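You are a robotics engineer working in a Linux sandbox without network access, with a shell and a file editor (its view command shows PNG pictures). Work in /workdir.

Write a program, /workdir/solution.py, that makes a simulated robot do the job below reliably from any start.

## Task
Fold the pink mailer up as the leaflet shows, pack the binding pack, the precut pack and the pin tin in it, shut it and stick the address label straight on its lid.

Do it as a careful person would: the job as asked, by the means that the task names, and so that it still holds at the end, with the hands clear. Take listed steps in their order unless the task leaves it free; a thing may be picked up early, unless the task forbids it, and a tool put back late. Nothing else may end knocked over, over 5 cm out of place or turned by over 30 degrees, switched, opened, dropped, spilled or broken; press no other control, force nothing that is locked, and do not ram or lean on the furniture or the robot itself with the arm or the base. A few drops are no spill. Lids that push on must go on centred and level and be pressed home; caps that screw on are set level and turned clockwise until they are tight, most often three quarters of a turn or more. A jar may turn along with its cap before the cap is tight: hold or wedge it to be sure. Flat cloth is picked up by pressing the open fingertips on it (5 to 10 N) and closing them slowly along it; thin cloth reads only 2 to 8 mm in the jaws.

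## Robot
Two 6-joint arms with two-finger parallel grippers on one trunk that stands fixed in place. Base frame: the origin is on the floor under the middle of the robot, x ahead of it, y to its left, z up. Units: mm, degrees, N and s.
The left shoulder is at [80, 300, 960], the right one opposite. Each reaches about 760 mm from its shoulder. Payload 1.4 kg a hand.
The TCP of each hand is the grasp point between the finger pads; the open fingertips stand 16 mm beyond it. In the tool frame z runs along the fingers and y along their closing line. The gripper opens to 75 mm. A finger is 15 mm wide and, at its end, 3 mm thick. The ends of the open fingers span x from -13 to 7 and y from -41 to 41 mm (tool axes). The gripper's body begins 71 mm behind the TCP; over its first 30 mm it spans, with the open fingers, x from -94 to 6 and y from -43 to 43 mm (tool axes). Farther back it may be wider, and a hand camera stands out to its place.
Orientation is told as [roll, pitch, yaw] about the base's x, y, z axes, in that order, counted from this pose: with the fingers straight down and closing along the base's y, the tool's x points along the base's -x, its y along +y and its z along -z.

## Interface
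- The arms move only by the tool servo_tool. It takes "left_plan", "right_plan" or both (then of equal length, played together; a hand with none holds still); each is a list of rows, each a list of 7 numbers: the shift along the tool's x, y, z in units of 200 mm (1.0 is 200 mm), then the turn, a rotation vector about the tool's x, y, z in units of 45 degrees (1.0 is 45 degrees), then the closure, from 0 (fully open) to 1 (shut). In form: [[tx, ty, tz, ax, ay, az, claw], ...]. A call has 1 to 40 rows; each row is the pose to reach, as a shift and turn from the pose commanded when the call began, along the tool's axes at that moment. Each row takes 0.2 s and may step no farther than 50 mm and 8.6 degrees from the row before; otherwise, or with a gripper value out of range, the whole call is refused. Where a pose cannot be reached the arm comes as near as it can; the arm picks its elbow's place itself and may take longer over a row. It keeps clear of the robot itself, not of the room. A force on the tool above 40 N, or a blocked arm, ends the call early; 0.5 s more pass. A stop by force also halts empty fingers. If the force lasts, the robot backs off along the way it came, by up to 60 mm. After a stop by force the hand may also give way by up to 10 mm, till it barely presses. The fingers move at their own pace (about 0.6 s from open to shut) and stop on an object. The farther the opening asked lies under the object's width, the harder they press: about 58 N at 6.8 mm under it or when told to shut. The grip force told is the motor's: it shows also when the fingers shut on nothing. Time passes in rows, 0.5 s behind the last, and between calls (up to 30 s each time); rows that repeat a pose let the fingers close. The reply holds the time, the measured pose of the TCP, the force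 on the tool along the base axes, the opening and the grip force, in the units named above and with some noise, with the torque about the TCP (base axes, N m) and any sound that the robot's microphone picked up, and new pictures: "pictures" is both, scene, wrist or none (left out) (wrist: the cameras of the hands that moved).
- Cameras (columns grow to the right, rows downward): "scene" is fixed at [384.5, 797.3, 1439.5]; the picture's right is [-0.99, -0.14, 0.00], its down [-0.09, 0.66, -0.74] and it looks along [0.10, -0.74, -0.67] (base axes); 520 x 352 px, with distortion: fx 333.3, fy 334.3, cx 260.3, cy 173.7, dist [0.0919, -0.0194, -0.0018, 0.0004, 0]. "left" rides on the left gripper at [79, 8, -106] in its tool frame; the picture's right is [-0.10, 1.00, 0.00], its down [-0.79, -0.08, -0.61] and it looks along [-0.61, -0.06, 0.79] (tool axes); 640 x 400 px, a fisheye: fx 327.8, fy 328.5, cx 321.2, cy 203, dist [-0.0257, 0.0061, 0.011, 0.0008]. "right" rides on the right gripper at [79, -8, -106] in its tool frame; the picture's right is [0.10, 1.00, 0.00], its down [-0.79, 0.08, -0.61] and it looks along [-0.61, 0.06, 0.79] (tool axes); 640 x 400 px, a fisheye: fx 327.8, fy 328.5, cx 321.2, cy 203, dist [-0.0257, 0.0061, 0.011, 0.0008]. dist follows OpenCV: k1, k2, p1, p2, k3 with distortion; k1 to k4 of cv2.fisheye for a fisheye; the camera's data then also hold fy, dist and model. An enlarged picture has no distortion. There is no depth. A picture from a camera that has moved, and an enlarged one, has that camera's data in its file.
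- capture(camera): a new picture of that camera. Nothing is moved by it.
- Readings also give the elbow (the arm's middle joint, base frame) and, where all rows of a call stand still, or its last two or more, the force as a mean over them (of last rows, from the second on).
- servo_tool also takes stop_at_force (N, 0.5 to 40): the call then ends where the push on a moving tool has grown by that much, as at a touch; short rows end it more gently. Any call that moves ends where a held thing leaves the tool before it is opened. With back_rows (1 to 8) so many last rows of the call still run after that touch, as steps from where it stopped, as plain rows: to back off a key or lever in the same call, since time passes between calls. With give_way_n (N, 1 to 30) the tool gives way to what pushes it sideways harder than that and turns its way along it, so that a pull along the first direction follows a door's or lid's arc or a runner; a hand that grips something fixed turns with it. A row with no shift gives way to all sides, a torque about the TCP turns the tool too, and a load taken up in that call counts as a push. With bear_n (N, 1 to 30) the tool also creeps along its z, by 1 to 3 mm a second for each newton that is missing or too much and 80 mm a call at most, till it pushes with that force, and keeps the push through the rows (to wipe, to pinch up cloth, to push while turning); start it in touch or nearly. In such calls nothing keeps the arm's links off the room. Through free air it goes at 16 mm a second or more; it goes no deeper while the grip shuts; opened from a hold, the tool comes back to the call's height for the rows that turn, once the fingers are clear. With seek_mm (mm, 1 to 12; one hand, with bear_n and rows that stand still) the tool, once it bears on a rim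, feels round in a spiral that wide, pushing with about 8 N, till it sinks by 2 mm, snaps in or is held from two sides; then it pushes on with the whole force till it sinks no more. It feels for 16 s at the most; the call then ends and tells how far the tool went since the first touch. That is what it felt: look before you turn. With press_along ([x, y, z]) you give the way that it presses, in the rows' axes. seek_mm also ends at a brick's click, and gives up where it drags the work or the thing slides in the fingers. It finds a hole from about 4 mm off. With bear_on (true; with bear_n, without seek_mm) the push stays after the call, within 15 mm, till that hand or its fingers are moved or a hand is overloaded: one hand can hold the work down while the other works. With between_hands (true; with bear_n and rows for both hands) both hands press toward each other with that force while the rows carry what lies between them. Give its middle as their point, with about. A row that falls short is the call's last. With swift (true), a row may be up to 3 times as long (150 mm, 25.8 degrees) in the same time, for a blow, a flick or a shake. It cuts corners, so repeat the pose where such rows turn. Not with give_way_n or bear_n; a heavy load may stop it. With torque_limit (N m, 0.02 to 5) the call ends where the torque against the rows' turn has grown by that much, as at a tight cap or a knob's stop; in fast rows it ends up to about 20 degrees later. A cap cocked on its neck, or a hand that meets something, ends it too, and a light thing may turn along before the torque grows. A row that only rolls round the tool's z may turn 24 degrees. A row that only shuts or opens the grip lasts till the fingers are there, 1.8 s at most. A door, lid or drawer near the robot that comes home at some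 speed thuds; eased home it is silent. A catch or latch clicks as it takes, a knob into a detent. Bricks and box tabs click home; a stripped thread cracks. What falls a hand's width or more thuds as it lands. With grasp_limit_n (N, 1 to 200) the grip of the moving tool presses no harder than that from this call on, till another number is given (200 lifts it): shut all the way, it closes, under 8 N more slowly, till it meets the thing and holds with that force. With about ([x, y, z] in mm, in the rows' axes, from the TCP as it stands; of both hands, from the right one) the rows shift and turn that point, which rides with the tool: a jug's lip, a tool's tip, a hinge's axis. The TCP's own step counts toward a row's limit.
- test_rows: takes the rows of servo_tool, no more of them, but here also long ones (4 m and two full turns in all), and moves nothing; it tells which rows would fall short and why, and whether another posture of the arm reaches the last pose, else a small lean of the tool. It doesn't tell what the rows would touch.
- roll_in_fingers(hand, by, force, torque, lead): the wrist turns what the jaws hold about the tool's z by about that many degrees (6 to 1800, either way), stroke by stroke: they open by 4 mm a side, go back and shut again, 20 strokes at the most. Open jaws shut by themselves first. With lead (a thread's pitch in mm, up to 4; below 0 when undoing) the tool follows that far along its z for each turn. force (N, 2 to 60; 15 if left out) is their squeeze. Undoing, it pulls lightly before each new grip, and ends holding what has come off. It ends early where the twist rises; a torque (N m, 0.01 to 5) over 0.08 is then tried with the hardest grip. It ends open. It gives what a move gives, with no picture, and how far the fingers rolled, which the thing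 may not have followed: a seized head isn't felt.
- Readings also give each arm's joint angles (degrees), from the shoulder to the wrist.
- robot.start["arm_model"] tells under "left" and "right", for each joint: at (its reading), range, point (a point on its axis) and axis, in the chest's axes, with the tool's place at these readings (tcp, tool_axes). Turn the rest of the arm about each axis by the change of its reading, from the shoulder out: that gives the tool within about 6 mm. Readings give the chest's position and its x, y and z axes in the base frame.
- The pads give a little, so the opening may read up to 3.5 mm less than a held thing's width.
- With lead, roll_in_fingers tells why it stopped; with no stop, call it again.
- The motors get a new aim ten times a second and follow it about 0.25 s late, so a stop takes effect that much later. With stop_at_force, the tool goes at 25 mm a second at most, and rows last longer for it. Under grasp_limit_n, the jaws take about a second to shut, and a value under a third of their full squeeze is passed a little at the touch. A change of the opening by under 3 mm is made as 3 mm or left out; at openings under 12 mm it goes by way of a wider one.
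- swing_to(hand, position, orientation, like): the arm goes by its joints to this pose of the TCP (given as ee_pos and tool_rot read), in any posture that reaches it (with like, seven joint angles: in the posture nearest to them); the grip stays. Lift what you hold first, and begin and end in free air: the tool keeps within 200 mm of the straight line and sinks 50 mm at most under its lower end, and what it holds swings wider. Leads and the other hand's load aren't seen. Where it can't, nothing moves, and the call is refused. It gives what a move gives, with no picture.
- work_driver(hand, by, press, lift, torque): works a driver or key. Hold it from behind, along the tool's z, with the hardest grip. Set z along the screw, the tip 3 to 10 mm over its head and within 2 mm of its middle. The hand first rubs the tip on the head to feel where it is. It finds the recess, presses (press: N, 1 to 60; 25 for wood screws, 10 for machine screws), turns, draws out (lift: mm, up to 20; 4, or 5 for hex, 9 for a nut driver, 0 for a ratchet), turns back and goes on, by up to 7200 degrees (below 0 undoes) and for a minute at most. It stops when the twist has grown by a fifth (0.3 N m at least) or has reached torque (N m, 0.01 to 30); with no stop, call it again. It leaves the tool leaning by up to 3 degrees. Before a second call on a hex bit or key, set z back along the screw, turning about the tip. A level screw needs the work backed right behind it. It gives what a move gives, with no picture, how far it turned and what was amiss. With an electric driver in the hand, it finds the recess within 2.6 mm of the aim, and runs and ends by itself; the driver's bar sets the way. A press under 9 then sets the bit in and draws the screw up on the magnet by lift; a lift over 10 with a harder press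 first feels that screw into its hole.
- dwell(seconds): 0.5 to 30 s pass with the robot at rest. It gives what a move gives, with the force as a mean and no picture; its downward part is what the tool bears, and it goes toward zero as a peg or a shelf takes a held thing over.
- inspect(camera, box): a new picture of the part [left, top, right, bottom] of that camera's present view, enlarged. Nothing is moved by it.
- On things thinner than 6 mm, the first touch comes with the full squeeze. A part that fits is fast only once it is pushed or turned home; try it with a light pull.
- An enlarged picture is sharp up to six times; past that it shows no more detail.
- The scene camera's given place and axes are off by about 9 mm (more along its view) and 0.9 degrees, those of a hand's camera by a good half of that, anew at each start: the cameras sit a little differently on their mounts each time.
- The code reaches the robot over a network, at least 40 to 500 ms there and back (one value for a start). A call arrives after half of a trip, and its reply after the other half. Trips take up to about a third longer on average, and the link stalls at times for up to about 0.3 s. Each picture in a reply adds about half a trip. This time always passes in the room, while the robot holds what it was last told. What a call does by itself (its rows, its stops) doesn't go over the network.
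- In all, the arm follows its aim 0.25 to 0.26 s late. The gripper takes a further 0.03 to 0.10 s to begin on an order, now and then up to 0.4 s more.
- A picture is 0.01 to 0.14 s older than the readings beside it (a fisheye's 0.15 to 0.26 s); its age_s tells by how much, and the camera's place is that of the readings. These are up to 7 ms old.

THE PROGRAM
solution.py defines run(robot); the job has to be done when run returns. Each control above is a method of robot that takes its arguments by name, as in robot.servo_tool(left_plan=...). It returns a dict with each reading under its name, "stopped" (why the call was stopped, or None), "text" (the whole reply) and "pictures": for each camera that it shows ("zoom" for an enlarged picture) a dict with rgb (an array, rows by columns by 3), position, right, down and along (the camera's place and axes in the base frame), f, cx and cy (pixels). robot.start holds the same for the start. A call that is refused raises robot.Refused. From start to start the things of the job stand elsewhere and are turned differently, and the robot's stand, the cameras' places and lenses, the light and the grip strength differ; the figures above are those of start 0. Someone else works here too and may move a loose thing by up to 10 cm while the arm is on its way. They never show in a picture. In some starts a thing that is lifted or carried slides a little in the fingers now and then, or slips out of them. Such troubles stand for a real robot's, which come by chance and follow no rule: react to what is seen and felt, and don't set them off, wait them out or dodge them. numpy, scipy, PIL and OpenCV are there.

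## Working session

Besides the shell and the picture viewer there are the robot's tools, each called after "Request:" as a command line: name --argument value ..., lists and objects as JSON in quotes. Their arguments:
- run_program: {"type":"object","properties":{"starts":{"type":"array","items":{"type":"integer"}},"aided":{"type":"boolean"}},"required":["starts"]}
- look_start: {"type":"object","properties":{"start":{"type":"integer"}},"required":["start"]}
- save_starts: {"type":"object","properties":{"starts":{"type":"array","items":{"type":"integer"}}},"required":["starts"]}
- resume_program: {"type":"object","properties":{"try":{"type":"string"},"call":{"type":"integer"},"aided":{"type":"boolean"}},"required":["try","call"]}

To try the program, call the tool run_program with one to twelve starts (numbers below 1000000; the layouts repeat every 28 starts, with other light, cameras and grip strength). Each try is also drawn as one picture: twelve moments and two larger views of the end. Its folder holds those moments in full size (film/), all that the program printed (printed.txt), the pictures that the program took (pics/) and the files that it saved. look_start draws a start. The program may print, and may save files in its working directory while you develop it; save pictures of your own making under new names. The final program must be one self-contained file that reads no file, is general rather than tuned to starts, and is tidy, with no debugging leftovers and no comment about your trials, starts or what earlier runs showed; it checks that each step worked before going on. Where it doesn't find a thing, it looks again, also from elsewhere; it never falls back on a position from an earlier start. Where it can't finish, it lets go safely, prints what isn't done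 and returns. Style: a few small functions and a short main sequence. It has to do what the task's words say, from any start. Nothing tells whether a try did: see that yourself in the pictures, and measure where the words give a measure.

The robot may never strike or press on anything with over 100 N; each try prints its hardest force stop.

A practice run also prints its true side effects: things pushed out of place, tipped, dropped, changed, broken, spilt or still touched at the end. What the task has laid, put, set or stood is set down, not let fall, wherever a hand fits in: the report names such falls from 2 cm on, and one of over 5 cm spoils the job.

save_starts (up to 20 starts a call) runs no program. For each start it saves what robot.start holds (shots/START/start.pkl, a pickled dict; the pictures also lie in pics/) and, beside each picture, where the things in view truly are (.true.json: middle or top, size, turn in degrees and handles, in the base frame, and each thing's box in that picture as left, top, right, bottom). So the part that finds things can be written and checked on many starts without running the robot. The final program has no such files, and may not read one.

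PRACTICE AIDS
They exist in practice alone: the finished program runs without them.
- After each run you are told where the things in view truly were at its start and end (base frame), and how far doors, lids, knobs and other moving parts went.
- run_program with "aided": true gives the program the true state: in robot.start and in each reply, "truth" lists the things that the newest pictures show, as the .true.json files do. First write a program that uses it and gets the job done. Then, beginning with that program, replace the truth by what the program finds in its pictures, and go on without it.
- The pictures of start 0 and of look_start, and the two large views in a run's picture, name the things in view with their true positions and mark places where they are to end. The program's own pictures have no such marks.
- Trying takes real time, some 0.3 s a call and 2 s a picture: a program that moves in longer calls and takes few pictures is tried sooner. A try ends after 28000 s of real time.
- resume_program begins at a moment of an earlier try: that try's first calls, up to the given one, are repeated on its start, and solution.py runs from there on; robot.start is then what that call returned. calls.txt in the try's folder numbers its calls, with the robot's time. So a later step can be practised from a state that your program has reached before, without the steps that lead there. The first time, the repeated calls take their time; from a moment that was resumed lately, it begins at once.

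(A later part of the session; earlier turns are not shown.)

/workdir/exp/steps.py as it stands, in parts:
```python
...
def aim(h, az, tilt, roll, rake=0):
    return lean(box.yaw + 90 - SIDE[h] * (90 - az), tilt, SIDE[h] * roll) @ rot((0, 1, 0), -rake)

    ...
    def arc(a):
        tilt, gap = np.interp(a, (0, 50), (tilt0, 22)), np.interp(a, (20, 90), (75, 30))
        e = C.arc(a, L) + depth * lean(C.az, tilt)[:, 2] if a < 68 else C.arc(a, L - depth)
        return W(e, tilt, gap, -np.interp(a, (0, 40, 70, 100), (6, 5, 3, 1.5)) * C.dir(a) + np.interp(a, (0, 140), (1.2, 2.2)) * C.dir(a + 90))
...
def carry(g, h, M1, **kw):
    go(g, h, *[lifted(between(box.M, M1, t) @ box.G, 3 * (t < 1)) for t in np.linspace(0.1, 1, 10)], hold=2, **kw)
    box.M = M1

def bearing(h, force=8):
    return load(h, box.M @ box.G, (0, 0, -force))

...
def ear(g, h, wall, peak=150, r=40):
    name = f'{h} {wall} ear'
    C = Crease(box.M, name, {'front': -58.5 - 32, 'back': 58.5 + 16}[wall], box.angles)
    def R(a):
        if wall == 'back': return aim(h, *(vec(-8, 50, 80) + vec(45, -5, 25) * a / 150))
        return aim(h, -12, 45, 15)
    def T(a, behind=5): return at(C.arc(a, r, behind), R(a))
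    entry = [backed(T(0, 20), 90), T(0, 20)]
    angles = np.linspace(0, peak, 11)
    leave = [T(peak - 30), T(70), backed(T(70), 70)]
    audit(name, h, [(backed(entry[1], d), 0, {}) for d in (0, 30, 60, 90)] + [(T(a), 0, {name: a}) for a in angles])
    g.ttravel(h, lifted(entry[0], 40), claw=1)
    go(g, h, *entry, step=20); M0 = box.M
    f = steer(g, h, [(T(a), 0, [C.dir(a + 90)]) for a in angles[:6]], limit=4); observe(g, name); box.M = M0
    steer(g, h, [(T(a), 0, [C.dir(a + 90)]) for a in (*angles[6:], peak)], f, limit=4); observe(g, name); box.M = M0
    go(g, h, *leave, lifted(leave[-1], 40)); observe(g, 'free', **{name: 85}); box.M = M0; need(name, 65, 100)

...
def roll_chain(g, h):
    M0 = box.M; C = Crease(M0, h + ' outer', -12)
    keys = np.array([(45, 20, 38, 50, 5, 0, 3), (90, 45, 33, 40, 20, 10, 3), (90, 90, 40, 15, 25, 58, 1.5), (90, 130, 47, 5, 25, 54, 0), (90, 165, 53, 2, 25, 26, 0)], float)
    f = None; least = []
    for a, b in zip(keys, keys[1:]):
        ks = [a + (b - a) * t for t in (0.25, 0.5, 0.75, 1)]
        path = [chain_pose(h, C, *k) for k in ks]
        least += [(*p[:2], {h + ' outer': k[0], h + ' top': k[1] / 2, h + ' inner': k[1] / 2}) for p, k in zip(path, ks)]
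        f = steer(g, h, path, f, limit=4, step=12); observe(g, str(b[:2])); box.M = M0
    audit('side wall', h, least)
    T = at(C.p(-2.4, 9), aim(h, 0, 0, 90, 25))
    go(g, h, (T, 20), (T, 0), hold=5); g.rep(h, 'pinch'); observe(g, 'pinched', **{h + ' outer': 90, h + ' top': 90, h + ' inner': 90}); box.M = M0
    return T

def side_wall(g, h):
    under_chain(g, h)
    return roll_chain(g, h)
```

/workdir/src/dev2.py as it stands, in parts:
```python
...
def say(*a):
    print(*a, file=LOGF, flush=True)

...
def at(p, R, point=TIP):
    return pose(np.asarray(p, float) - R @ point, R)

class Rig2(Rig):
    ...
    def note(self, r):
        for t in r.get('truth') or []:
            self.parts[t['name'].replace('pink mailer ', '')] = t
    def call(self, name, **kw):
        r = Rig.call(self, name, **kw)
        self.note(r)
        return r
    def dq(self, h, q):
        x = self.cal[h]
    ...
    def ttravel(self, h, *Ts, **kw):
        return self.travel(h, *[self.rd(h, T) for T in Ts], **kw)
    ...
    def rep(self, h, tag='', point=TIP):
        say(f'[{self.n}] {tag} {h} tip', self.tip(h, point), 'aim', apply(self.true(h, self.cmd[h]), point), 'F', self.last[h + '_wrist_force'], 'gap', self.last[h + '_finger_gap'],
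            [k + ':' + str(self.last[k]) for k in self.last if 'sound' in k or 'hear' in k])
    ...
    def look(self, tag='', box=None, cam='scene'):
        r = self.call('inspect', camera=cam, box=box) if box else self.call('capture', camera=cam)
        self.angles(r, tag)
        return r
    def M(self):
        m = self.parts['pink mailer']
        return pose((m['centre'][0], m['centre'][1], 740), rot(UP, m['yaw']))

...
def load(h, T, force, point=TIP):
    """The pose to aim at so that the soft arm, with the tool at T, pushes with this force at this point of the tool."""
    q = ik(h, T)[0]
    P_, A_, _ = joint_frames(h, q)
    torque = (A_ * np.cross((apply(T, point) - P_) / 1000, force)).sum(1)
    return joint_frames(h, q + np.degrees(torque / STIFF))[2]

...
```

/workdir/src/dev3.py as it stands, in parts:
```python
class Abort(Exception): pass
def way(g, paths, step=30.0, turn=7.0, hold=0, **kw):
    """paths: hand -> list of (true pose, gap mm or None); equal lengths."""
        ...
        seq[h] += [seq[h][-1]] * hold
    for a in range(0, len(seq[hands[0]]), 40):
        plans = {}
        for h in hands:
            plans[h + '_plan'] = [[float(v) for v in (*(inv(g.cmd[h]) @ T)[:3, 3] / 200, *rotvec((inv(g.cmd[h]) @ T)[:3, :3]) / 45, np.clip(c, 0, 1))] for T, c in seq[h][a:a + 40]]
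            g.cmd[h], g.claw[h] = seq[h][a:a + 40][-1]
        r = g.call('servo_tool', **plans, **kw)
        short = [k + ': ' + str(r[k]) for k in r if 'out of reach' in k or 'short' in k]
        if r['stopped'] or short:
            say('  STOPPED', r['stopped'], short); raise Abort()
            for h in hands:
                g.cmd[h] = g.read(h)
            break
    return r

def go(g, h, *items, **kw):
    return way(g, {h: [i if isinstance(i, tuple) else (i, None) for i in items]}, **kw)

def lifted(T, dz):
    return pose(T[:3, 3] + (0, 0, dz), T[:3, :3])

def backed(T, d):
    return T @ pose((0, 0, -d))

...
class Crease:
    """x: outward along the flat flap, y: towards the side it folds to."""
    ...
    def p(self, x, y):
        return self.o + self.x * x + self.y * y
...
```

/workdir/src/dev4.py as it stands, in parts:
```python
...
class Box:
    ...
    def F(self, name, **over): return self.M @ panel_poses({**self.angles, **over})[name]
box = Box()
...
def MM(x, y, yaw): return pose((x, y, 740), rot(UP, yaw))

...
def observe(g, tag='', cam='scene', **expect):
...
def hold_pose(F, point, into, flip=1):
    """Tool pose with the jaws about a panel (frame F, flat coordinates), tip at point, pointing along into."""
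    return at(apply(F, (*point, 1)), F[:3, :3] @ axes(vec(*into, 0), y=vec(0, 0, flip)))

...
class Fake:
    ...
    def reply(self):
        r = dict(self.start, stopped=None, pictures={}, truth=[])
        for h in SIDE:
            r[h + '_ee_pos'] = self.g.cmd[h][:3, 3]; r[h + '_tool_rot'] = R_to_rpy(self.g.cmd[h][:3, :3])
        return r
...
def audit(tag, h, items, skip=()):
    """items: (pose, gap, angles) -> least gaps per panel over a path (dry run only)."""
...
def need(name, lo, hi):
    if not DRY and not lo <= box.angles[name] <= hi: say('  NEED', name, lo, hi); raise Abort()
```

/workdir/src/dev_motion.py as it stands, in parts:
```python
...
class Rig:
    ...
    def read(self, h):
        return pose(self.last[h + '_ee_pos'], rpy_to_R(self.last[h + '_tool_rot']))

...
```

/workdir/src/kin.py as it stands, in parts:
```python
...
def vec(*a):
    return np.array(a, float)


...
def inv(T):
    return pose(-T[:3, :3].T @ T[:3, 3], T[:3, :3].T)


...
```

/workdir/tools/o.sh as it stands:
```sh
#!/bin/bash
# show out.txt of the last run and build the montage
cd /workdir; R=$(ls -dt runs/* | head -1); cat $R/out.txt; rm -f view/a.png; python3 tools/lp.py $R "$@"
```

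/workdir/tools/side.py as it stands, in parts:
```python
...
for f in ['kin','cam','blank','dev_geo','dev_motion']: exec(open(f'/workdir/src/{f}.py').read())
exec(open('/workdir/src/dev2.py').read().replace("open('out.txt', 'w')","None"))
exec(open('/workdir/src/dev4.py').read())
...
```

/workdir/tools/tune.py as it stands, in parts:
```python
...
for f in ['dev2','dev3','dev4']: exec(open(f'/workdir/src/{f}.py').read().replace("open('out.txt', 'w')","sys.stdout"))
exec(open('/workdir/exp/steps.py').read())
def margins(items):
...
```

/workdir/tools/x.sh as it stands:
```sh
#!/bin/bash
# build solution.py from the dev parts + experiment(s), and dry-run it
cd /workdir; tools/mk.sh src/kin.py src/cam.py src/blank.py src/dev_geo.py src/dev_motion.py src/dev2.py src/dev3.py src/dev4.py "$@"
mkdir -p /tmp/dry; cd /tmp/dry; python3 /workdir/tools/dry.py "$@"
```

Request:
resume_program --try "034_start19" --call 108 --aided true

```text
start 19: the program ran to its end; ended at 322 s after 88 calls; force stops 0; side effects: swap box front is still touched; picture: runs/039_start19/film.png
truly, at the start (base frame, mm): pink mailer middle [411.0, 90.0, 741.0], turned -89.0 degrees; binding pack middle [485.0, -311.0, 748.0], turned 176.0 degrees; pink mailer inside top [415.0, 90.0, 742.0], turned -89.0 degrees; precut pack middle [427.0, 412.0, 748.0], turned -58.0 degrees; pin tin middle [625.0, 305.0, 748.0], turned 48.0 degrees; address label middle [595.0, -123.0, 815.0], turned -109.0 degrees; pink mailer left front ear middle [321.0, 205.0, 741.0], turned to -0.0 degrees (shut 90.0, open 0.0); pink mailer right front ear middle [324.0, -28.0, 741.0], turned to -0.0 degrees (shut 90.0, open 0.0); pink mailer left outer wall middle [409.0, 214.0, 741.0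], turned to -0.0 degrees (shut 90.0, open 0.0); pink mailer left wall top middle [409.0, 247.0, 741.0], turned to 0.0 degrees (shut 90.0, open 0.0); pink mailer right wall top middle [413.0, -68.0, 741.0], turned to 0.0 degrees (shut 90.0, open 0.0); pink mailer right inner wall middle [413.0, -101.0, 741.0], turned to 0.0 degrees (shut 90.0, open 0.0); pink mailer front wall middle [321.0, 88.0, 741.0], turned to 0.0 degrees (shut 90.0, open 0.0); pink mailer right outer wall middle [412.0, -35.0, 741.0], turned to -0.0 degrees (shut 90.0, open 0.0); pink mailer left inner wall middle [408.0, 280.0, 741.0], turned to 0.0 degrees (shut 90.0, open 0.0); pink mailer left back ear middle [497.0, 208.0, 741.0], turned to 0.0 degrees (shut 90.0, open 0.0)
truly, at the end (base frame, mm): pink mailer middle [452.0, 45.0, 741.0], turned -72.0 degrees; binding pack middle [485.0, -311.0, 748.0], turned 176.0 degrees; pink mailer inside top [456.0, 46.0, 742.0], turned -72.0 degrees; precut pack middle [427.0, 412.0, 748.0], turned -58.0 degrees; pin tin middle [625.0, 305.0, 748.0], turned 48.0 degrees; address label middle [595.0, -123.0, 815.0], turned -109.0 degrees; pink mailer right front ear middle [431.0, -85.0, 770.0], turned to -0.1 degrees (shut 90.0, open 0.0); pink mailer front wall middle [395.0, 27.0, 772.0], turned to 87.5 degrees (shut 90.0, open 0.0); pink mailer right outer wall middle [490.0, -74.0, 741.0], turned to 0.1 degrees (shut 90.0, open 0.0); pink mailer left lid wing middle [511.0, 177.0, 847.0], turned to 0.8 degrees (shut 90.0, open 0.0); pink mailer left inner wall middle [395.0, 226.0, 741.0], turned to -0.0 degrees (shut 90.0, open 0.0); pink mailer left wall top middle [404.0, 195.0, 741.0], turned to 0.0 degrees (shut 90.0, open 0.0); pink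 mailer left front ear middle [390.0, 126.0, 771.0], turned to 78.1 degrees (shut 90.0, open 0.0); pink mailer left outer wall middle [415.0, 163.0, 741.0], turned to 0.2 degrees (shut 90.0, open 0.0); pink mailer right wall top middle [500.0, -106.0, 741.0], turned to 1.2 degrees (shut 90.0, open 0.0); pink mailer left back ear middle [492.0, 172.0, 771.0], turned to -44.5 degrees (shut 90.0, open 0.0)
truly, parts that move: pink mailer left front ear turns from 90 (shut) to 0 (open) degrees: -0 at the start, -0 to 146.5 on the way, 78.1 at the end; pink mailer right front ear turns from 90 (shut) to 0 (open) degrees: -0 at the start, -0.1 to 0.1 on the way, -0.1 at the end; pink mailer left outer wall turns from 90 (shut) to 0 (open) degrees: -0 at the start, -0 to 0.2 on the way, 0.2 at the end; pink mailer left wall top turns from 90 (shut) to 0 (open) degrees: 0 at the start, 0 to 0.1 on the way, 0 at the end; pink mailer right wall top turns from 90 (shut) to 0 (open) degrees: 0 at the start, 0 to 9 on the way, 1.2 at the end; pink mailer right inner wall turns from 90 (shut) to 0 (open) degrees: 0 at the start, 0 to 4.4 on the way, 1.2 at the end; pink mailer front wall turns from 90 (shut) to 0 (open) degrees: 0 at the start, 0 to 97.5 on the way, 87.5 at the end; pink mailer right outer wall turns from 90 (shut) to 0 (open) degrees: -0 at the start, -0 to 1.8 on the way, 0.1 at the end
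```

```bash
cd /workdir && tools/o.sh 7 0.4
```

```text
[111] raised [405, 2, 745] -63 tilt 4 front=92 lid=23 back=14
[118] (55, -10) [403, 1, 750] -62 tilt 9 front=97 lid=25 back=15 e[-7.5 -1.8] f[-5.5 -0.9]
[124] (75, -35) [404, 2, 741] -63 tilt 0 front=88 lid=-16 back?=15 e[-3.3 -4.8] f[-8.7 -1.5]
[135] (135, -74) [404, 2, 741] -63 tilt 0 front=88 lid=-74 back=134 e[ 0.2 -2.7] f[ 1.3 -1.3]
[148] (166, -86) [405, 1, 741] -63 tilt 0 front=88 lid=-82 lbe=-61 back=162 rbe=-61 e[ 0.1 -6.4] f[ 1.1 -9.9]
[154] back [407, 1, 741] -64 tilt 0 front=88 lid=-28 lbe=-44 back=101 rbe=-44 e[ 1.4 -2.2] f[ 1.2 -1.6]
[157] free [407, 1, 741] -64 tilt 0 front=88 lid?=-42 lbe=-44 back=92 rbe=-44
[160] carried [452, 45, 741] -72 tilt 0 front=88 lid?=-42 lbe=-44 back=91 rbe=-44
[169] left front ear [452, 45, 741] -72 tilt 0 front=88 lid?=-42 lbe=-44 back?=91 lfe=75 rbe?=-44 e[-0.2] f[0.7]
[176] left front ear [452, 45, 741] -72 tilt 0 front=88 lid?=-42 lbe=-44 back=91 lfe=146 rbe?=-44 e[-0.7] f[0.5]
[178] free [452, 45, 741] -72 tilt 0 front=88 lid?=-42 lbe?=-44 back=91 lfe=78 rbe?=-44
[187] left back ear [452, 45, 741] -72 tilt 0 front=88 lid?=-42 lbe=-44 back?=91 lfe=78 rbe?=-44 e[0.6] f[0.1]
[194] left back ear [452, 45, 741] -72 tilt 0 front=88 lid?=-42 lbe=-44 back=91 lfe=80 rbe?=-44 e[-0.2] f[0.2]
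[196] free [452, 45, 741] -72 tilt 0 front=88 lid?=-42 lbe=-44 back?=91 lfe=78 rbe?=-44
  NEED left back ear 65 100
ABORT
14 (1645, 320)
```

```bash
cd /workdir && python3 - <<'EOF'
s=open('/workdir/exp/steps.py').read()
s=s.replace("""    entry = [backed(T(0, 20), 90), T(0, 20)]
    angles = np.linspace(0, peak, 11)""","""    a0 = box.angles.get(name, 0)
    entry = [backed(T(a0, 18), 90), T(a0, 18)]
    angles = np.linspace(a0, peak, 12)""")
s=s.replace("vec(45, -5, 25) * a / 150","vec(45, -5, 25) * a / 150 + vec(0.5, 0, 0) * min(a, 0)")
s=s.replace("audit(name, h, [(backed(entry[1], d), 0, {}) for d in (0, 30, 60, 90)] + [(T(a), 0, {name: a}) for a in angles])","audit(name, h, [(backed(entry[1], d), 0, {}) for d in (0, 30, 60, 90)]); audit(name, h, [(T(a), 0, {name: a}) for a in angles])")
open('/workdir/exp/steps.py','w').write(s)
EOF
cat > exp/e21.py <<'EOF'
RESUME = (39, 178)
def flat(): box.M = MM(*box.M[:2, 3], box.yaw)
def main(g):
    box.G = inv(box.M) @ hold_pose(box.F('front', front=88), (62, -90), (-np.sin(np.radians(25)), np.cos(np.radians(25))), -1)
    ear(g, 'left', 'back')
    T = side_wall(g, 'left')
    go(g, 'left', (T, 30), hold=3); observe(g, 'open')
    go(g, 'left', lifted(T, 90)); observe(g, 'up'); g.look('', None, 'left')
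EOF
tools/x.sh exp/steps.py exp/e21.py
```

```text
   audit left back ear left {'left back ear': (9, 10)}
   audit left back ear left {'left back ear': (0, 5), 'left front ear': (8, 0), 'back': (8, 10), 'left wing': (28, 7)}
  UNREACH left [ -4.4  82.3  13.8 116.1  47.3 -60.3] -48.73941060885403
ABORT
```

```bash
cd /workdir && sed -i 's/vec(45, -5, 25) \* a \/ 150 + vec(0.5, 0, 0) \* min(a, 0)/vec(45, -5, 25) * max(a, 0) \/ 150/; s/entry = \[backed(T(a0, 18), 90), T(a0, 18)\]/entry = [backed(T(a0, 18), 60), T(a0, 18)]/' exp/steps.py && tools/x.sh exp/steps.py exp/e21.py
```

```text
   audit left back ear left {'left back ear': (0, 0), 'left wing': (42, 2)}
   audit left back ear left {'left back ear': (0, 2), 'left wing': (28, 7), 'left front ear': (8, 0), 'back': (8, 10)}
   audit side wall left {'left inner': (0, 6), 'left top': (0, 6), 'left outer': (0, 6), 'left front ear': (0, 0), 'left back ear': (4, 9), 'base': (8, 37), 'table': (9, 37)}
```

```bash
cd /workdir && python3 - <<'EOF'
s=open('/workdir/exp/steps.py').read()
s=s.replace("entry = [backed(T(a0, 18), 60), T(a0, 18)]","start = at(C.arc(a0, r + 8, 22), R(a0)); entry = [backed(start, 60), start]")
open('/workdir/exp/steps.py','w').write(s)
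EOF
tools/x.sh exp/steps.py exp/e21.py
```

```text
   audit left back ear left {'left back ear': (6, 6), 'left wing': (48, 9)}
   audit left back ear left {'left back ear': (0, 2), 'left wing': (28, 7), 'left front ear': (8, 0), 'back': (8, 10)}
   audit side wall left {'left inner': (0, 6), 'left top': (0, 6), 'left outer': (0, 6), 'left front ear': (0, 0), 'left back ear': (4, 9), 'base': (8, 37), 'table': (9, 37)}
```

Request:
resume_program --try "039_start19" --call 178 --aided true

```text
start 19: the program ran to its end; ended at 361 s after 53 calls; force stops 0; side effects: swap box front is still touched; picture: runs/040_start19/film.png
truly, at the start (base frame, mm): pink mailer middle [411.0, 90.0, 741.0], turned -89.0 degrees; binding pack middle [485.0, -311.0, 748.0], turned 176.0 degrees; pink mailer inside top [415.0, 90.0, 742.0], turned -89.0 degrees; precut pack middle [427.0, 412.0, 748.0], turned -58.0 degrees; pin tin middle [625.0, 305.0, 748.0], turned 48.0 degrees; address label middle [595.0, -123.0, 815.0], turned -109.0 degrees; pink mailer left front ear middle [321.0, 205.0, 741.0], turned to -0.0 degrees (shut 90.0, open 0.0); pink mailer right front ear middle [324.0, -28.0, 741.0], turned to -0.0 degrees (shut 90.0, open 0.0); pink mailer left outer wall middle [409.0, 214.0, 741.0], turned to -0.0 degrees (shut 90.0, open 0.0); pink mailer left wall top middle [409.0, 247.0, 741.0], turned to 0.0 degrees (shut 90.0, open 0.0); pink mailer right wall top middle [413.0, -68.0, 741.0], turned to 0.0 degrees (shut 90.0, open 0.0); pink mailer right inner wall middle [413.0, -101.0, 741.0], turned to 0.0 degrees (shut 90.0, open 0.0); pink mailer front wall middle [321.0, 88.0, 741.0], turned to 0.0 degrees (shut 90.0, open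 0.0); pink mailer right outer wall middle [412.0, -35.0, 741.0], turned to -0.0 degrees (shut 90.0, open 0.0); pink mailer left inner wall middle [408.0, 280.0, 741.0], turned to 0.0 degrees (shut 90.0, open 0.0); pink mailer left back ear middle [497.0, 208.0, 741.0], turned to 0.0 degrees (shut 90.0, open 0.0)
truly, at the end (base frame, mm): pink mailer middle [453.0, 43.0, 741.0], turned -72.0 degrees; binding pack middle [485.0, -311.0, 748.0], turned 176.0 degrees; pink mailer inside top [457.0, 44.0, 742.0], turned -72.0 degrees; precut pack middle [427.0, 412.0, 748.0], turned -58.0 degrees; pin tin middle [625.0, 305.0, 748.0], turned 48.0 degrees; address label middle [595.0, -123.0, 815.0], turned -109.0 degrees; pink mailer left inner wall middle [422.0, 140.0, 802.0], turned to 57.3 degrees (shut 90.0, open 0.0); pink mailer right front ear middle [432.0, -87.0, 770.0], turned to 0.0 degrees (shut 90.0, open 0.0); pink mailer front wall middle [396.0, 24.0, 772.0], turned to 87.3 degrees (shut 90.0, open 0.0); pink mailer left wall top middle [413.0, 169.0, 791.0], turned to 54.9 degrees (shut 90.0, open 0.0); pink mailer left front ear middle [392.0, 121.0, 772.0], turned to 85.2 degrees (shut 90.0, open 0.0); pink mailer left outer wall middle [419.0, 150.0, 765.0], turned to 50.1 degrees (shut 90.0, open 0.0); pink mailer left back ear middle [458.0, 142.0, 772.0], turned to 84.1 degrees (shut 90.0, open 0.0); pink mailer right outer wall middle [491.0, -76.0, 741.0], turned to 0.7 degrees (shut 90.0, open 0.0); pink mailer right wall top middle [502.0, -108.0, 742.0], turned to -0.0 degrees (shut 90.0, open 0.0); pink mailer left lid wing middle [521.0, 178.0, 843.0], turned to 0.8 degrees (shut 90.0, open 0.0)
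truly, parts that move: pink mailer left front ear turns from 90 (shut) to 0 (open) degrees: -0 at the start, -0 to 90 on the way, 85.2 at the end; pink mailer right front ear turns from 90 (shut) to 0 (open) degrees: -0 at the start, -0.1 to 0.1 on the way, 0 at the end; pink mailer left outer wall turns from 90 (shut) to 0 (open) degrees: -0 at the start, -0 to 90.4 on the way, 50.1 at the end; pink mailer left wall top turns from 90 (shut) to 0 (open) degrees: 0 at the start, 0 to 100.8 on the way, 54.9 at the end; pink mailer right wall top turns from 90 (shut) to 0 (open) degrees: 0 at the start, 0 to 9 on the way, -0 at the end; pink mailer right inner wall turns from 90 (shut) to 0 (open) degrees: 0 at the start, 0 to 4.4 on the way, 1.4 at the end; pink mailer front wall turns from 90 (shut) to 0 (open) degrees: 0 at the start, 0 to 97.5 on the way, 87.3 at the end; pink mailer right outer wall turns from 90 (shut) to 0 (open) degrees: -0 at the start, -0 to 1.9 on the way, 0.7 at the end
```

```bash
cd /workdir && tools/o.sh 7 0.4
```

```text
[187] left back ear [452, 45, 741] -72 tilt 0 front=88 lfe=78 back?=91 lbe=36 lid?=-42 rbe?=-44 e[2.1] f[0.3]
[195] left back ear [452, 45, 741] -72 tilt 0 front=88 lfe=80 back=84 lbe=141 lid?=-42 rbe?=-44 e[0.3] f[0.8]
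[197] free [452, 45, 741] -72 tilt 0 front=88 lfe=78 back?=84 lbe=75 lid?=-42 rbe?=-44
[201] tipped [453, 42, 759] -72 tilt 7 front=85 rt=4 lfe?=78 back=86 lbe?=75 lid?=-42 rbe=-44
[204] lifted [453, 42, 741] -72 tilt 0 front=87 lfe=78 back=86 lt=10 li=9 lo=18 lbe=75 lid?=-42 rbe?=-44
[209] [90. 45.] [453, 42, 741] -72 tilt 0 front=87 lfe?=90 back=84 lt=23 li=11 lo=90 lbe=90 lid?=-42 rbe?=-44 e[2.1 2.2] f[1.7 0.7]
[214] [90. 90.] [453, 42, 741] -72 tilt 0 front=87 lfe=89 back=84 lt=85 li=11 lo=84 lbe=89 lid?=-42 rbe?=-44 e[-1.6  1.9] f[2.6 0.1]
[219] [ 90. 130.] [453, 42, 741] -72 tilt 0 front=87 lfe?=89 back=86 lt=96 li=41 lo=89 lbe=89 lid?=-42 rbe?=-44 e[-4.7  1.7] f[1.7 0.8]
[224] [ 90. 165.] [453, 42, 741] -72 tilt 0 front=87 lfe?=89 back=86 lt=101 li=63 lo=89 lbe=90 lid?=-42 rbe?=-44 e[1.1 1.2] f[1.4 1.6]
[225] pinch left tip [413.4 126.7 754.5] aim [412.5 127.7 749.9] F [-0.7, 0.4, 1.4] gap 5.5 []
[226] pinched [453, 42, 741] -72 tilt 0 front=87 lfe?=89 back=86 lt=72 li=108 lo=90 lbe=90 lid?=-42 rbe?=-44
[228] open [453, 43, 741] -72 tilt 0 front=87 lfe?=89 back=86 lt=75 li=92 lo=89 lbe=89 lid?=-42 rbe?=-44
[230] up [453, 43, 741] -72 tilt 0 front=87 lfe=85 back?=86 lt=55 li=57 lo=50 lbe=84 lid?=-42 rbe?=-44
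[231]  [([453.0, 43.0, 741.0], -72.0, 0)] {'left inner wall': 57.3, 'front wall': 87.3, 'left wall top': 54.9, 'left front ear': 85.2, 'left outer wall': 50.1, 'left back ear': 84.1, 'right outer wall': 0.7, 'left lid wing': 0.8}
13 (1792, 320)
```

```bash
cd /workdir
python3 - <<'EOF'
import pickle
L=pickle.load(open('/workdir/runs/040_start19/log.pkl','rb'))
for e in L:
    if e[0]==225: print([k for k in e[3]]); print(e[3]['text'][:1500])
EOF
cat > exp/e21.py <<'EOF'
RESUME = (40, 224)
def main(g):
    h = 'left'; M0 = box.M; C = Crease(M0, h + ' outer', -12)
    T = lambda z: at(C.p(-2.4, z), aim(h, 0, 0, 90, 25))
    go(g, h, (T(16), 12), hold=3); observe(g, 'gap 12'); g.rep(h)
    go(g, h, (T(16), 0), hold=6, grasp_limit_n=5); observe(g, 'light'); g.rep(h)
    for F in (4, 8, 12, 18):
        go(g, h, (load(h, T(12), (0, 0, -F)), 0), step=4, hold=3); observe(g, f'down {F}'); g.rep(h)
    go(g, h, (T(10), 0), (T(10), 30), hold=3, grasp_limit_n=200); observe(g, 'open')
    go(g, 'left', lifted(T(10), 90)); observe(g, 'up'); g.look('', None, 'left')
EOF
tools/x.sh exp/steps.py exp/e21.py
```

```text
['stopped', 'text', 'time_s', 'left_ee_pos', 'left_tool_rot', 'left_wrist_force', 'left_mean force', 'left_moment', 'left_finger_gap', 'left_grip_force', 'left_joint angles', 'left_elbow', 'right_ee_pos', 'right_tool_rot', 'right_wrist_force', 'right_mean force', 'right_moment', 'right_finger_gap', 'right_grip_force', 'right_joint angles', 'right_elbow', "left joints allow a turn about the tool's z of", 'chest position', 'chest axes', 'truth', 'pictures']
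time_s: 357.0
left_ee_pos: [410.5, 126.1, 766.1]
left_tool_rot: [2.1, -24.3, 16.3]
left_wrist_force: [-0.7, 0.4, 1.4]
left_mean force: [-1.31, -0.18, 1.95]
left_moment: [0.22, 0.2, -0.01]
left_finger_gap: 5.5
left_grip_force: 50.9
left_joint angles: [30.0, 34.5, 0.0, 111.8, 17.9, 108.9, 44.2]
left_elbow: [206.9, 215.1, 1177.8]
right_ee_pos: [417.1, -44.5, 792.5]
right_tool_rot: [1.4, -27.1, 107.5]
right_wrist_force: [-2.0, -1.5, 10.2]
right_mean force: [-1.82, -1.01, 10.1]
right_moment: [0.14, -0.14, 0.01]
right_finger_gap: 1.6
right_grip_force: 50.9
right_joint angles: [30.8, 43.8, 0.0, 87.4, 43.6, 63.3, -75.8]
right_elbow: [233.9, -196.1, 1150.0]
left joints allow a turn about the tool's z of: [100.0, -70.0]
chest position: [-0.0, 0.1, 960.0]
chest axes: [[1.0, 0.0, 0.0002], [0.0, 1.0, 0.0], [-0.0002, 0.0, 1.0]]
```

Request:
resume_program --try "040_start19" --call 224 --aided true

```text
start 19: the program ran to its end; ended at 356 s after 1 calls; force stops 0; side effects: swap box front is still touched; swap box left side is still touched; swap box left inner is still touched; picture: runs/041_start19/film.png
truly, at the start (base frame, mm): pink mailer middle [411.0, 90.0, 741.0], turned -89.0 degrees; binding pack middle [485.0, -311.0, 748.0], turned 176.0 degrees; pink mailer inside top [415.0, 90.0, 742.0], turned -89.0 degrees; precut pack middle [427.0, 412.0, 748.0], turned -58.0 degrees; pin tin middle [625.0, 305.0, 748.0], turned 48.0 degrees; address label middle [595.0, -123.0, 815.0], turned -109.0 degrees; pink mailer left front ear middle [321.0, 205.0, 741.0], turned to -0.0 degrees (shut 90.0, open 0.0); pink mailer right front ear middle [324.0, -28.0, 741.0], turned to -0.0 degrees (shut 90.0, open 0.0); pink mailer left outer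 wall middle [409.0, 214.0, 741.0], turned to -0.0 degrees (shut 90.0, open 0.0); pink mailer left wall top middle [409.0, 247.0, 741.0], turned to 0.0 degrees (shut 90.0, open 0.0); pink mailer right wall top middle [413.0, -68.0, 741.0], turned to 0.0 degrees (shut 90.0, open 0.0); pink mailer right inner wall middle [413.0, -101.0, 741.0], turned to 0.0 degrees (shut 90.0, open 0.0); pink mailer front wall middle [321.0, 88.0, 741.0], turned to 0.0 degrees (shut 90.0, open 0.0); pink mailer right outer wall middle [412.0, -35.0, 741.0], turned to -0.0 degrees (shut 90.0, open 0.0); pink mailer left inner wall middle [408.0, 280.0, 741.0], turned to 0.0 degrees (shut 90.0, open 0.0); pink mailer left back ear middle [497.0, 208.0, 741.0], turned to 0.0 degrees (shut 90.0, open 0.0)
truly, at the end (base frame, mm): pink mailer middle [453.0, 44.0, 742.0], turned -72.0 degrees; binding pack middle [485.0, -311.0, 748.0], turned 176.0 degrees; pink mailer inside top [456.0, 45.0, 743.0], turned -72.0 degrees; precut pack middle [427.0, 412.0, 748.0], turned -58.0 degrees; pin tin middle [625.0, 305.0, 748.0], turned 48.0 degrees; address label middle [595.0, -123.0, 815.0], turned -109.0 degrees; pink mailer left front ear middle [392.0, 120.0, 773.0], turned to 89.5 degrees (shut 90.0, open 0.0); pink mailer left outer wall middle [423.0, 133.0, 773.0], turned to 89.5 degrees (shut 90.0, open 0.0); pink mailer left inner wall middle [426.0, 126.0, 775.0], turned to 98.9 degrees (shut 90.0, open 0.0); pink mailer left wall top middle [424.0, 131.0, 805.0], turned to 76.2 degrees (shut 90.0, open 0.0); pink mailer left back ear middle [457.0, 142.0, 773.0], turned to 89.5 degrees (shut 90.0, open 0.0); pink mailer right front ear middle [432.0, -86.0, 771.0], turned to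 0.0 degrees (shut 90.0, open 0.0); pink mailer front wall middle [396.0, 25.0, 772.0], turned to 87.0 degrees (shut 90.0, open 0.0); pink mailer right outer wall middle [491.0, -74.0, 741.0], turned to 0.6 degrees (shut 90.0, open 0.0); pink mailer back wall middle [510.0, 63.0, 772.0], turned to 85.9 degrees (shut 90.0, open 0.0); pink mailer right wall top middle [502.0, -106.0, 742.0], turned to -0.0 degrees (shut 90.0, open 0.0)
truly, parts that move: pink mailer left front ear turns from 90 (shut) to 0 (open) degrees: -0 at the start, -0 to 90 on the way, 89.5 at the end; pink mailer right front ear turns from 90 (shut) to 0 (open) degrees: -0 at the start, -0.1 to -0 on the way, 0 at the end; pink mailer left outer wall turns from 90 (shut) to 0 (open) degrees: -0 at the start, -0 to 90.4 on the way, 89.5 at the end; pink mailer left wall top turns from 90 (shut) to 0 (open) degrees: 0 at the start, 0 to 100.8 on the way, 76.2 at the end; pink mailer right wall top turns from 90 (shut) to 0 (open) degrees: 0 at the start, 0 to 4 on the way, -0 at the end; pink mailer right inner wall turns from 90 (shut) to 0 (open) degrees: 0 at the start, 0 to 1.4 on the way, 1.4 at the end; pink mailer front wall turns from 90 (shut) to 0 (open) degrees: 0 at the start, 0 to 87.5 on the way, 87 at the end; pink mailer right outer wall turns from 90 (shut) to 0 (open) degrees: -0 at the start, -0 to 1.9 on the way, 0.6 at the end
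```

```bash
cd /workdir && tools/o.sh 5 0.5
```

```text
  STOPPED stopped in row 4 (left hand): the held thing left the tool; the commanded pose is now the measured one []
ABORTTraceback (most recent call last):
  File "/workdir/tools/lp.py", line 20, in <module>
    w=max(i.width for i in ims);h=max(i.height for i in ims)
ValueError: max() iterable argument is empty
```

```bash
cd /workdir
python3 - <<'EOF'
s=open('/workdir/src/dev3.py').read()
s=s.replace("""        if r['stopped'] or short:
            say('  STOPPED', r['stopped'], short); raise Abort()
            for h in hands:
                g.cmd[h] = g.read(h)
            break""","""        if r['stopped'] and 'held thing left' in r['stopped']:
            say('  (', r['stopped'][:70], ')')
            for h in hands: g.cmd[h] = g.read(h)
            return way(g, {h: paths[h][-1:] for h in hands}, step, turn, hold, **kw)
        if r['stopped'] or short:
            say('  STOPPED', r['stopped'], short); raise Abort()""")
open('/workdir/src/dev3.py','w').write(s)
s=open('/workdir/src/dev2.py').read()
s=s.replace("""        r = Rig.call(self, name, **kw)
        self.note(r)""","""        r = Rig.call(self, name, **kw)
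        self.note(r)
        odd = [k for k in r if not k.startswith(('left', 'right', 'chest')) and k not in ('stopped', 'text', 'time_s', 'truth', 'pictures')]
        if odd and name != 'inspect': say(f'  [{self.n}] ***', {k: r[k] for k in odd})""")
open('/workdir/src/dev2.py','w').write(s)
EOF
tools/x.sh exp/steps.py exp/e21.py | grep -v '\*\*\*'
```

```text
(no output)
```

Request:
resume_program --try "040_start19" --call 224 --aided true

```text
start 19: the program ran to its end; ended at 375 s after 18 calls; force stops 0; side effects: swap box front is still touched; picture: runs/042_start19/film.png
truly, at the start (base frame, mm): pink mailer middle [411.0, 90.0, 741.0], turned -89.0 degrees; binding pack middle [485.0, -311.0, 748.0], turned 176.0 degrees; pink mailer inside top [415.0, 90.0, 742.0], turned -89.0 degrees; precut pack middle [427.0, 412.0, 748.0], turned -58.0 degrees; pin tin middle [625.0, 305.0, 748.0], turned 48.0 degrees; address label middle [595.0, -123.0, 815.0], turned -109.0 degrees; pink mailer left front ear middle [321.0, 205.0, 741.0], turned to -0.0 degrees (shut 90.0, open 0.0); pink mailer right front ear middle [324.0, -28.0, 741.0], turned to -0.0 degrees (shut 90.0, open 0.0); pink mailer left outer wall middle [409.0, 214.0, 741.0], turned to -0.0 degrees (shut 90.0, open 0.0); pink mailer left wall top middle [409.0, 247.0, 741.0], turned to 0.0 degrees (shut 90.0, open 0.0); pink mailer right wall top middle [413.0, -68.0, 741.0], turned to 0.0 degrees (shut 90.0, open 0.0); pink mailer right inner wall middle [413.0, -101.0, 741.0], turned to 0.0 degrees (shut 90.0, open 0.0); pink mailer front wall middle [321.0, 88.0, 741.0], turned to 0.0 degrees (shut 90.0, open 0.0); pink mailer right outer wall middle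 [412.0, -35.0, 741.0], turned to -0.0 degrees (shut 90.0, open 0.0); pink mailer left inner wall middle [408.0, 280.0, 741.0], turned to 0.0 degrees (shut 90.0, open 0.0); pink mailer left back ear middle [497.0, 208.0, 741.0], turned to 0.0 degrees (shut 90.0, open 0.0)
truly, at the end (base frame, mm): pink mailer middle [453.0, 43.0, 741.0], turned -72.0 degrees; binding pack middle [485.0, -311.0, 748.0], turned 176.0 degrees; pink mailer inside top [457.0, 44.0, 742.0], turned -72.0 degrees; precut pack middle [427.0, 412.0, 748.0], turned -58.0 degrees; pin tin middle [625.0, 305.0, 748.0], turned 48.0 degrees; address label middle [595.0, -123.0, 815.0], turned -109.0 degrees; pink mailer left wall top middle [424.0, 130.0, 803.0], turned to 87.6 degrees (shut 90.0, open 0.0); pink mailer right front ear middle [432.0, -87.0, 770.0], turned to 0.0 degrees (shut 90.0, open 0.0); pink mailer front wall middle [396.0, 25.0, 772.0], turned to 87.3 degrees (shut 90.0, open 0.0); pink mailer left front ear middle [392.0, 119.0, 772.0], turned to 89.5 degrees (shut 90.0, open 0.0); pink mailer left inner wall middle [425.0, 128.0, 773.0], turned to 92.7 degrees (shut 90.0, open 0.0); pink mailer left outer wall middle [424.0, 132.0, 772.0], turned to 89.6 degrees (shut 90.0, open 0.0); pink mailer left back ear middle [457.0, 140.0, 772.0], turned to 89.5 degrees (shut 90.0, open 0.0); pink mailer right outer wall middle [492.0, -75.0, 741.0], turned to 0.4 degrees (shut 90.0, open 0.0); pink mailer right wall top middle [502.0, -107.0, 741.0], turned to -0.0 degrees (shut 90.0, open 0.0); pink mailer left lid wing middle [519.0, 179.0, 843.0], turned to 0.8 degrees (shut 90.0, open 0.0)
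truly, parts that move: pink mailer left front ear turns from 90 (shut) to 0 (open) degrees: -0 at the start, -0 to 89.8 on the way, 89.5 at the end; pink mailer right front ear turns from 90 (shut) to 0 (open) degrees: -0 at the start, -0 to -0 on the way, 0 at the end; pink mailer left outer wall turns from 90 (shut) to 0 (open) degrees: -0 at the start, -0 to 90.2 on the way, 89.6 at the end; pink mailer left wall top turns from 90 (shut) to 0 (open) degrees: 0 at the start, 0 to 100.8 on the way, 87.6 at the end; pink mailer right wall top turns from 90 (shut) to 0 (open) degrees: 0 at the start, 0 to 0 on the way, -0 at the end; pink mailer right inner wall turns from 90 (shut) to 0 (open) degrees: 0 at the start, 0 to 0 on the way, 0 at the end; pink mailer front wall turns from 90 (shut) to 0 (open) degrees: 0 at the start, 0 to 87.3 on the way, 87.3 at the end; pink mailer right outer wall turns from 90 (shut) to 0 (open) degrees: -0 at the start, -0 to 0.7 on the way, 0.4 at the end
```

```bash
cd /workdir && tools/o.sh 5 0.5
```

```text
  [225] *** {'stopped in row 4 (left hand)': 'the held thing left the tool; the commanded pose is now the measured one'}
  ( stopped in row 4 (left hand): the held thing left the tool; the comman )
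[227] gap 12 [453, 44, 741] -72 tilt 0 lfe=90 lo=90 li=99 lt=76 lbe=90 front=87 back=86 lid?=-42 rbe?=-44
[227]  left tip [412.7 124.8 756.6] aim [413.5 124.7 756.9] F [-1.4, 0.9, -0.6] gap 10.5 []
[229] light [453, 44, 741] -72 tilt 0 lfe=90 lo=90 li=108 lt=72 lbe=90 front=87 back=86 lid?=-42 rbe?=-44
[229]  left tip [412.4 126.4 756.7] aim [413.5 124.7 756.9] F [-0.3, 1.1, -1.1] gap 6.2 []
[231] down 4 [453, 43, 741] -72 tilt 0 lfe=90 lo=90 li=107 lt=74 lbe=90 front=87 back=86 lid?=-42 rbe?=-44
[231]  left tip [411.6 126.1 755.6] aim [402.2 129.1 742.7] F [-0.9, 1.5, 5.7] gap 6.2 []
[233] down 8 [453, 43, 741] -72 tilt 0 lfe=90 lo=90 li=97 lt=84 lbe=90 front=87 back=86 lid?=-42 rbe?=-44
[233]  left tip [411.3 126.4 754.3] aim [390.5 133.7 733. ] F [-1.7, 1.4, 8.8] gap 6.2 []
  [234] *** {'heard': 'click, click'}
[235] down 12 [453, 43, 741] -72 tilt 0 lfe=90 lo=90 li=93 lt=88 lbe=90 front=87 back=87 lid?=-42 rbe=-44
[235]  left tip [409.8 126.1 748. ] aim [378.6 138.4 724. ] F [0.5, -0.5, 7.3] gap 6.2 ['heard:click, click']
[237] down 18 [453, 43, 741] -72 tilt 0 lfe=90 lo=90 li=92 lt=88 lbe=90 front=87 back=87 lid?=-42 rbe=-44
[237]  left tip [408.  126.9 744.3] aim [360.3 145.7 711.5] F [0.5, 0.9, 14.5] gap 6.2 []
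[239] open [453, 43, 741] -72 tilt 0 lfe=90 lo=90 li=93 lt=88 lbe=90 front=87 back=87 lid?=-42 rbe=-44
[241] up [453, 43, 741] -72 tilt 0 lfe=90 lo=90 li=93 lt=88 lbe=90 front=87 back?=87 lid?=-42 rbe?=-44
  [242] *** {'taken': ''}
[242]  [([453.0, 43.0, 741.0], -72.0, 0)] {'left wall top': 87.6, 'front wall': 87.3, 'left front ear': 89.5, 'left inner wall': 92.7, 'left outer wall': 89.6, 'left back ear': 89.5, 'right outer wall': 0.4, 'left lid wing': 0.8}
9 (1600, 400)
```

```bash
cd /workdir
python3 - <<'EOF'
s=open('/workdir/exp/steps.py').read()
a=s.index("    T = at(C.p(-2.4, 9)"); b=s.index('def side_wall')
s=s[:a]+'''    T = lambda z: at(C.p(-2.4, z), aim(h, 0, 0, 90, 25))
    go(g, h, (T(18), 0), hold=6, grasp_limit_n=5); g.rep(h, 'pinch')
    for F in (8, 12, 15):
        r = go(g, h, (load(h, T(12), (0, 0, -F)), 0), step=4, hold=3)
        if 'click' in r.get('heard', ''): break
    observe(g, 'pinched', **{h + ' outer': 90, h + ' top': 90, h + ' inner': 90}); need(h + ' top', 83, 97)
    go(g, h, (T(10), 0), (T(10), 20), (T(25), 20), hold=1)
    return T(25)

def side_grip(h): return inv(box.M) @ at(Crease(box.M, h + ' outer', -12).p(-2.4, 25), aim(h, 0, 0, 90, 25))

'''+s[b:]
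open('/workdir/exp/steps.py','w').write(s)
EOF
cat > exp/e22.py <<'EOF'
RESUME = (42, 239)
def flat(): box.M = MM(*box.M[:2, 3], box.yaw)
def main(g):
    G = hold_pose(box.F('front', front=88), (62, -90), (-np.sin(np.radians(25)), np.cos(np.radians(25))), -1)
    box.G = side_grip('left'); T = box.M @ box.G
    go(g, 'left', (T, 20), hold=1); go(g, 'left', (T, 0), hold=6, grasp_limit_n=20)
    go(g, 'right', G, (G, 30), hold=2); go(g, 'right', backed(G, 70), lifted(backed(G, 70), 40))
    g.ttravel('right', at((380, -300, 900), aim('right', 0, 20, 90)), claw=1)
    carry(g, 'left', MM(450, -20, -104)); go(g, 'left', bearing('left'), step=10); observe(g, 'carried'); flat()
    ear(g, 'right', 'front')
    ear(g, 'right', 'back')
    T = side_wall(g, 'right')
    go(g, 'right', lifted(T, 100))
    T = box.M @ box.G
    go(g, 'left', T, (T, 25), hold=2); go(g, 'left', lifted(T, 100)); observe(g, 'up'); g.look('', None, 'left'); g.look('', None, 'right')
EOF
tools/x.sh exp/steps.py exp/e22.py | grep -v '\*\*\*'
```

```text
   audit right front ear right {}
   audit right front ear right {'right front ear': (0, 10)}
   audit right back ear right {'right back ear': (4, 4), 'right wing': (48, 6)}
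   audit right back ear right {'right back ear': (0, 2), 'right wing': (41, 6), 'right front ear': (8, 0), 'back': (9, 11)}
   audit side wall right {'right inner': (0, 6), 'right top': (0, 6), 'right outer': (0, 6), 'right front ear': (2, 4), 'right back ear': (4, 8), 'base': (8, 37), 'table': (9, 37)}
```

Request:
resume_program --try "042_start19" --call 239 --aided true

```text
start 19: the program ran to its end; ended at 409 s after 27 calls; force stops 0; side effects: swap box left side is still touched; swap box left inner is still touched; picture: runs/043_start19/film.png
truly, at the start (base frame, mm): pink mailer middle [411.0, 90.0, 741.0], turned -89.0 degrees; binding pack middle [485.0, -311.0, 748.0], turned 176.0 degrees; pink mailer inside top [415.0, 90.0, 742.0], turned -89.0 degrees; precut pack middle [427.0, 412.0, 748.0], turned -58.0 degrees; pin tin middle [625.0, 305.0, 748.0], turned 48.0 degrees; address label middle [595.0, -123.0, 815.0], turned -109.0 degrees; pink mailer left front ear middle [321.0, 205.0, 741.0], turned to -0.0 degrees (shut 90.0, open 0.0); pink mailer right front ear middle [324.0, -28.0, 741.0], turned to -0.0 degrees (shut 90.0, open 0.0); pink mailer left outer wall middle [409.0, 214.0, 741.0], turned to -0.0 degrees (shut 90.0, open 0.0); pink mailer left wall top middle [409.0, 247.0, 741.0], turned to 0.0 degrees (shut 90.0, open 0.0); pink mailer right wall top middle [413.0, -68.0, 741.0], turned to 0.0 degrees (shut 90.0, open 0.0); pink mailer right inner wall middle [413.0, -101.0, 741.0], turned to 0.0 degrees (shut 90.0, open 0.0); pink mailer front wall middle [321.0, 88.0, 741.0], turned to 0.0 degrees (shut 90.0, open 0.0); pink mailer right outer wall middle [412.0, -35.0, 741.0], turned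 to -0.0 degrees (shut 90.0, open 0.0); pink mailer left inner wall middle [408.0, 280.0, 741.0], turned to 0.0 degrees (shut 90.0, open 0.0); pink mailer left back ear middle [497.0, 208.0, 741.0], turned to 0.0 degrees (shut 90.0, open 0.0)
truly, at the end (base frame, mm): pink mailer middle [450.0, -19.0, 741.0], turned -104.0 degrees; binding pack middle [485.0, -311.0, 748.0], turned 176.0 degrees; pink mailer inside top [454.0, -20.0, 742.0], turned -104.0 degrees; precut pack middle [427.0, 412.0, 748.0], turned -58.0 degrees; pin tin middle [625.0, 305.0, 748.0], turned 48.0 degrees; address label middle [595.0, -123.0, 815.0], turned -109.0 degrees; pink mailer left front ear middle [439.0, 78.0, 771.0], turned to 89.7 degrees (shut 90.0, open 0.0); pink mailer left inner wall middle [471.0, 67.0, 773.0], turned to 92.5 degrees (shut 90.0, open 0.0); pink mailer left outer wall middle [472.0, 72.0, 772.0], turned to 90.2 degrees (shut 90.0, open 0.0); pink mailer left wall top middle [472.0, 69.0, 803.0], turned to 87.9 degrees (shut 90.0, open 0.0); pink mailer left back ear middle [505.0, 62.0, 772.0], turned to 89.8 degrees (shut 90.0, open 0.0); pink mailer front wall middle [393.0, -5.0, 772.0], turned to 88.7 degrees (shut 90.0, open 0.0); pink mailer back wall middle [509.0, -33.0, 772.0], turned to 86.9 degrees (shut 90.0, open 0.0); pink mailer right lid wing middle [526.0, -149.0, 843.0], turned to 1.2 degrees (shut 90.0, open 0.0); pink mailer left lid wing middle [578.0, 62.0, 843.0], turned to 0.8 degrees (shut 90.0, open 0.0); pink mailer right front ear middle [383.0, -116.0, 771.0], turned to 41.2 degrees (shut 90.0, open 0.0)
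truly, parts that move: pink mailer left front ear turns from 90 (shut) to 0 (open) degrees: -0 at the start, -0 to 89.8 on the way, 89.7 at the end; pink mailer right front ear turns from 90 (shut) to 0 (open) degrees: -0 at the start, -0 to 82.5 on the way, 41.2 at the end; pink mailer left outer wall turns from 90 (shut) to 0 (open) degrees: -0 at the start, -0 to 90.3 on the way, 90.2 at the end; pink mailer left wall top turns from 90 (shut) to 0 (open) degrees: 0 at the start, 0 to 100.8 on the way, 87.9 at the end; pink mailer right wall top turns from 90 (shut) to 0 (open) degrees: 0 at the start, 0 to 0 on the way, -0 at the end; pink mailer right inner wall turns from 90 (shut) to 0 (open) degrees: 0 at the start, 0 to 0.2 on the way, 0.2 at the end; pink mailer front wall turns from 90 (shut) to 0 (open) degrees: 0 at the start, 0 to 88.7 on the way, 88.7 at the end; pink mailer right outer wall turns from 90 (shut) to 0 (open) degrees: -0 at the start, -0 to 0.7 on the way, 0.7 at the end
```

```bash
cd /workdir && tools/o.sh 6 0.45 | sed -E 's/ (lfe|lo|li|lt|lbe)\??=[0-9-]+//g'
```

```text
[247] carried [450, -19, 741] -104 tilt 0 front=87 back=87 rbe?=-44 lid=-44
[256] right front ear [450, -19, 741] -104 tilt 0 rfe=69 front=89 back?=87 rbe?=-44 lid?=-44 e[-6.2] f[-3.7]
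[264] right front ear [450, -19, 741] -104 tilt 0 rfe=41 front=89 back=87 rbe=-44 lid?=-44 e[2.8] f[-0.1]
[266] free [450, -19, 741] -104 tilt 0 rfe=41 front=89 back=87 rbe?=-44 lid?=-44
  NEED right front ear 65 100
ABORT
4 (1060, 180)
```

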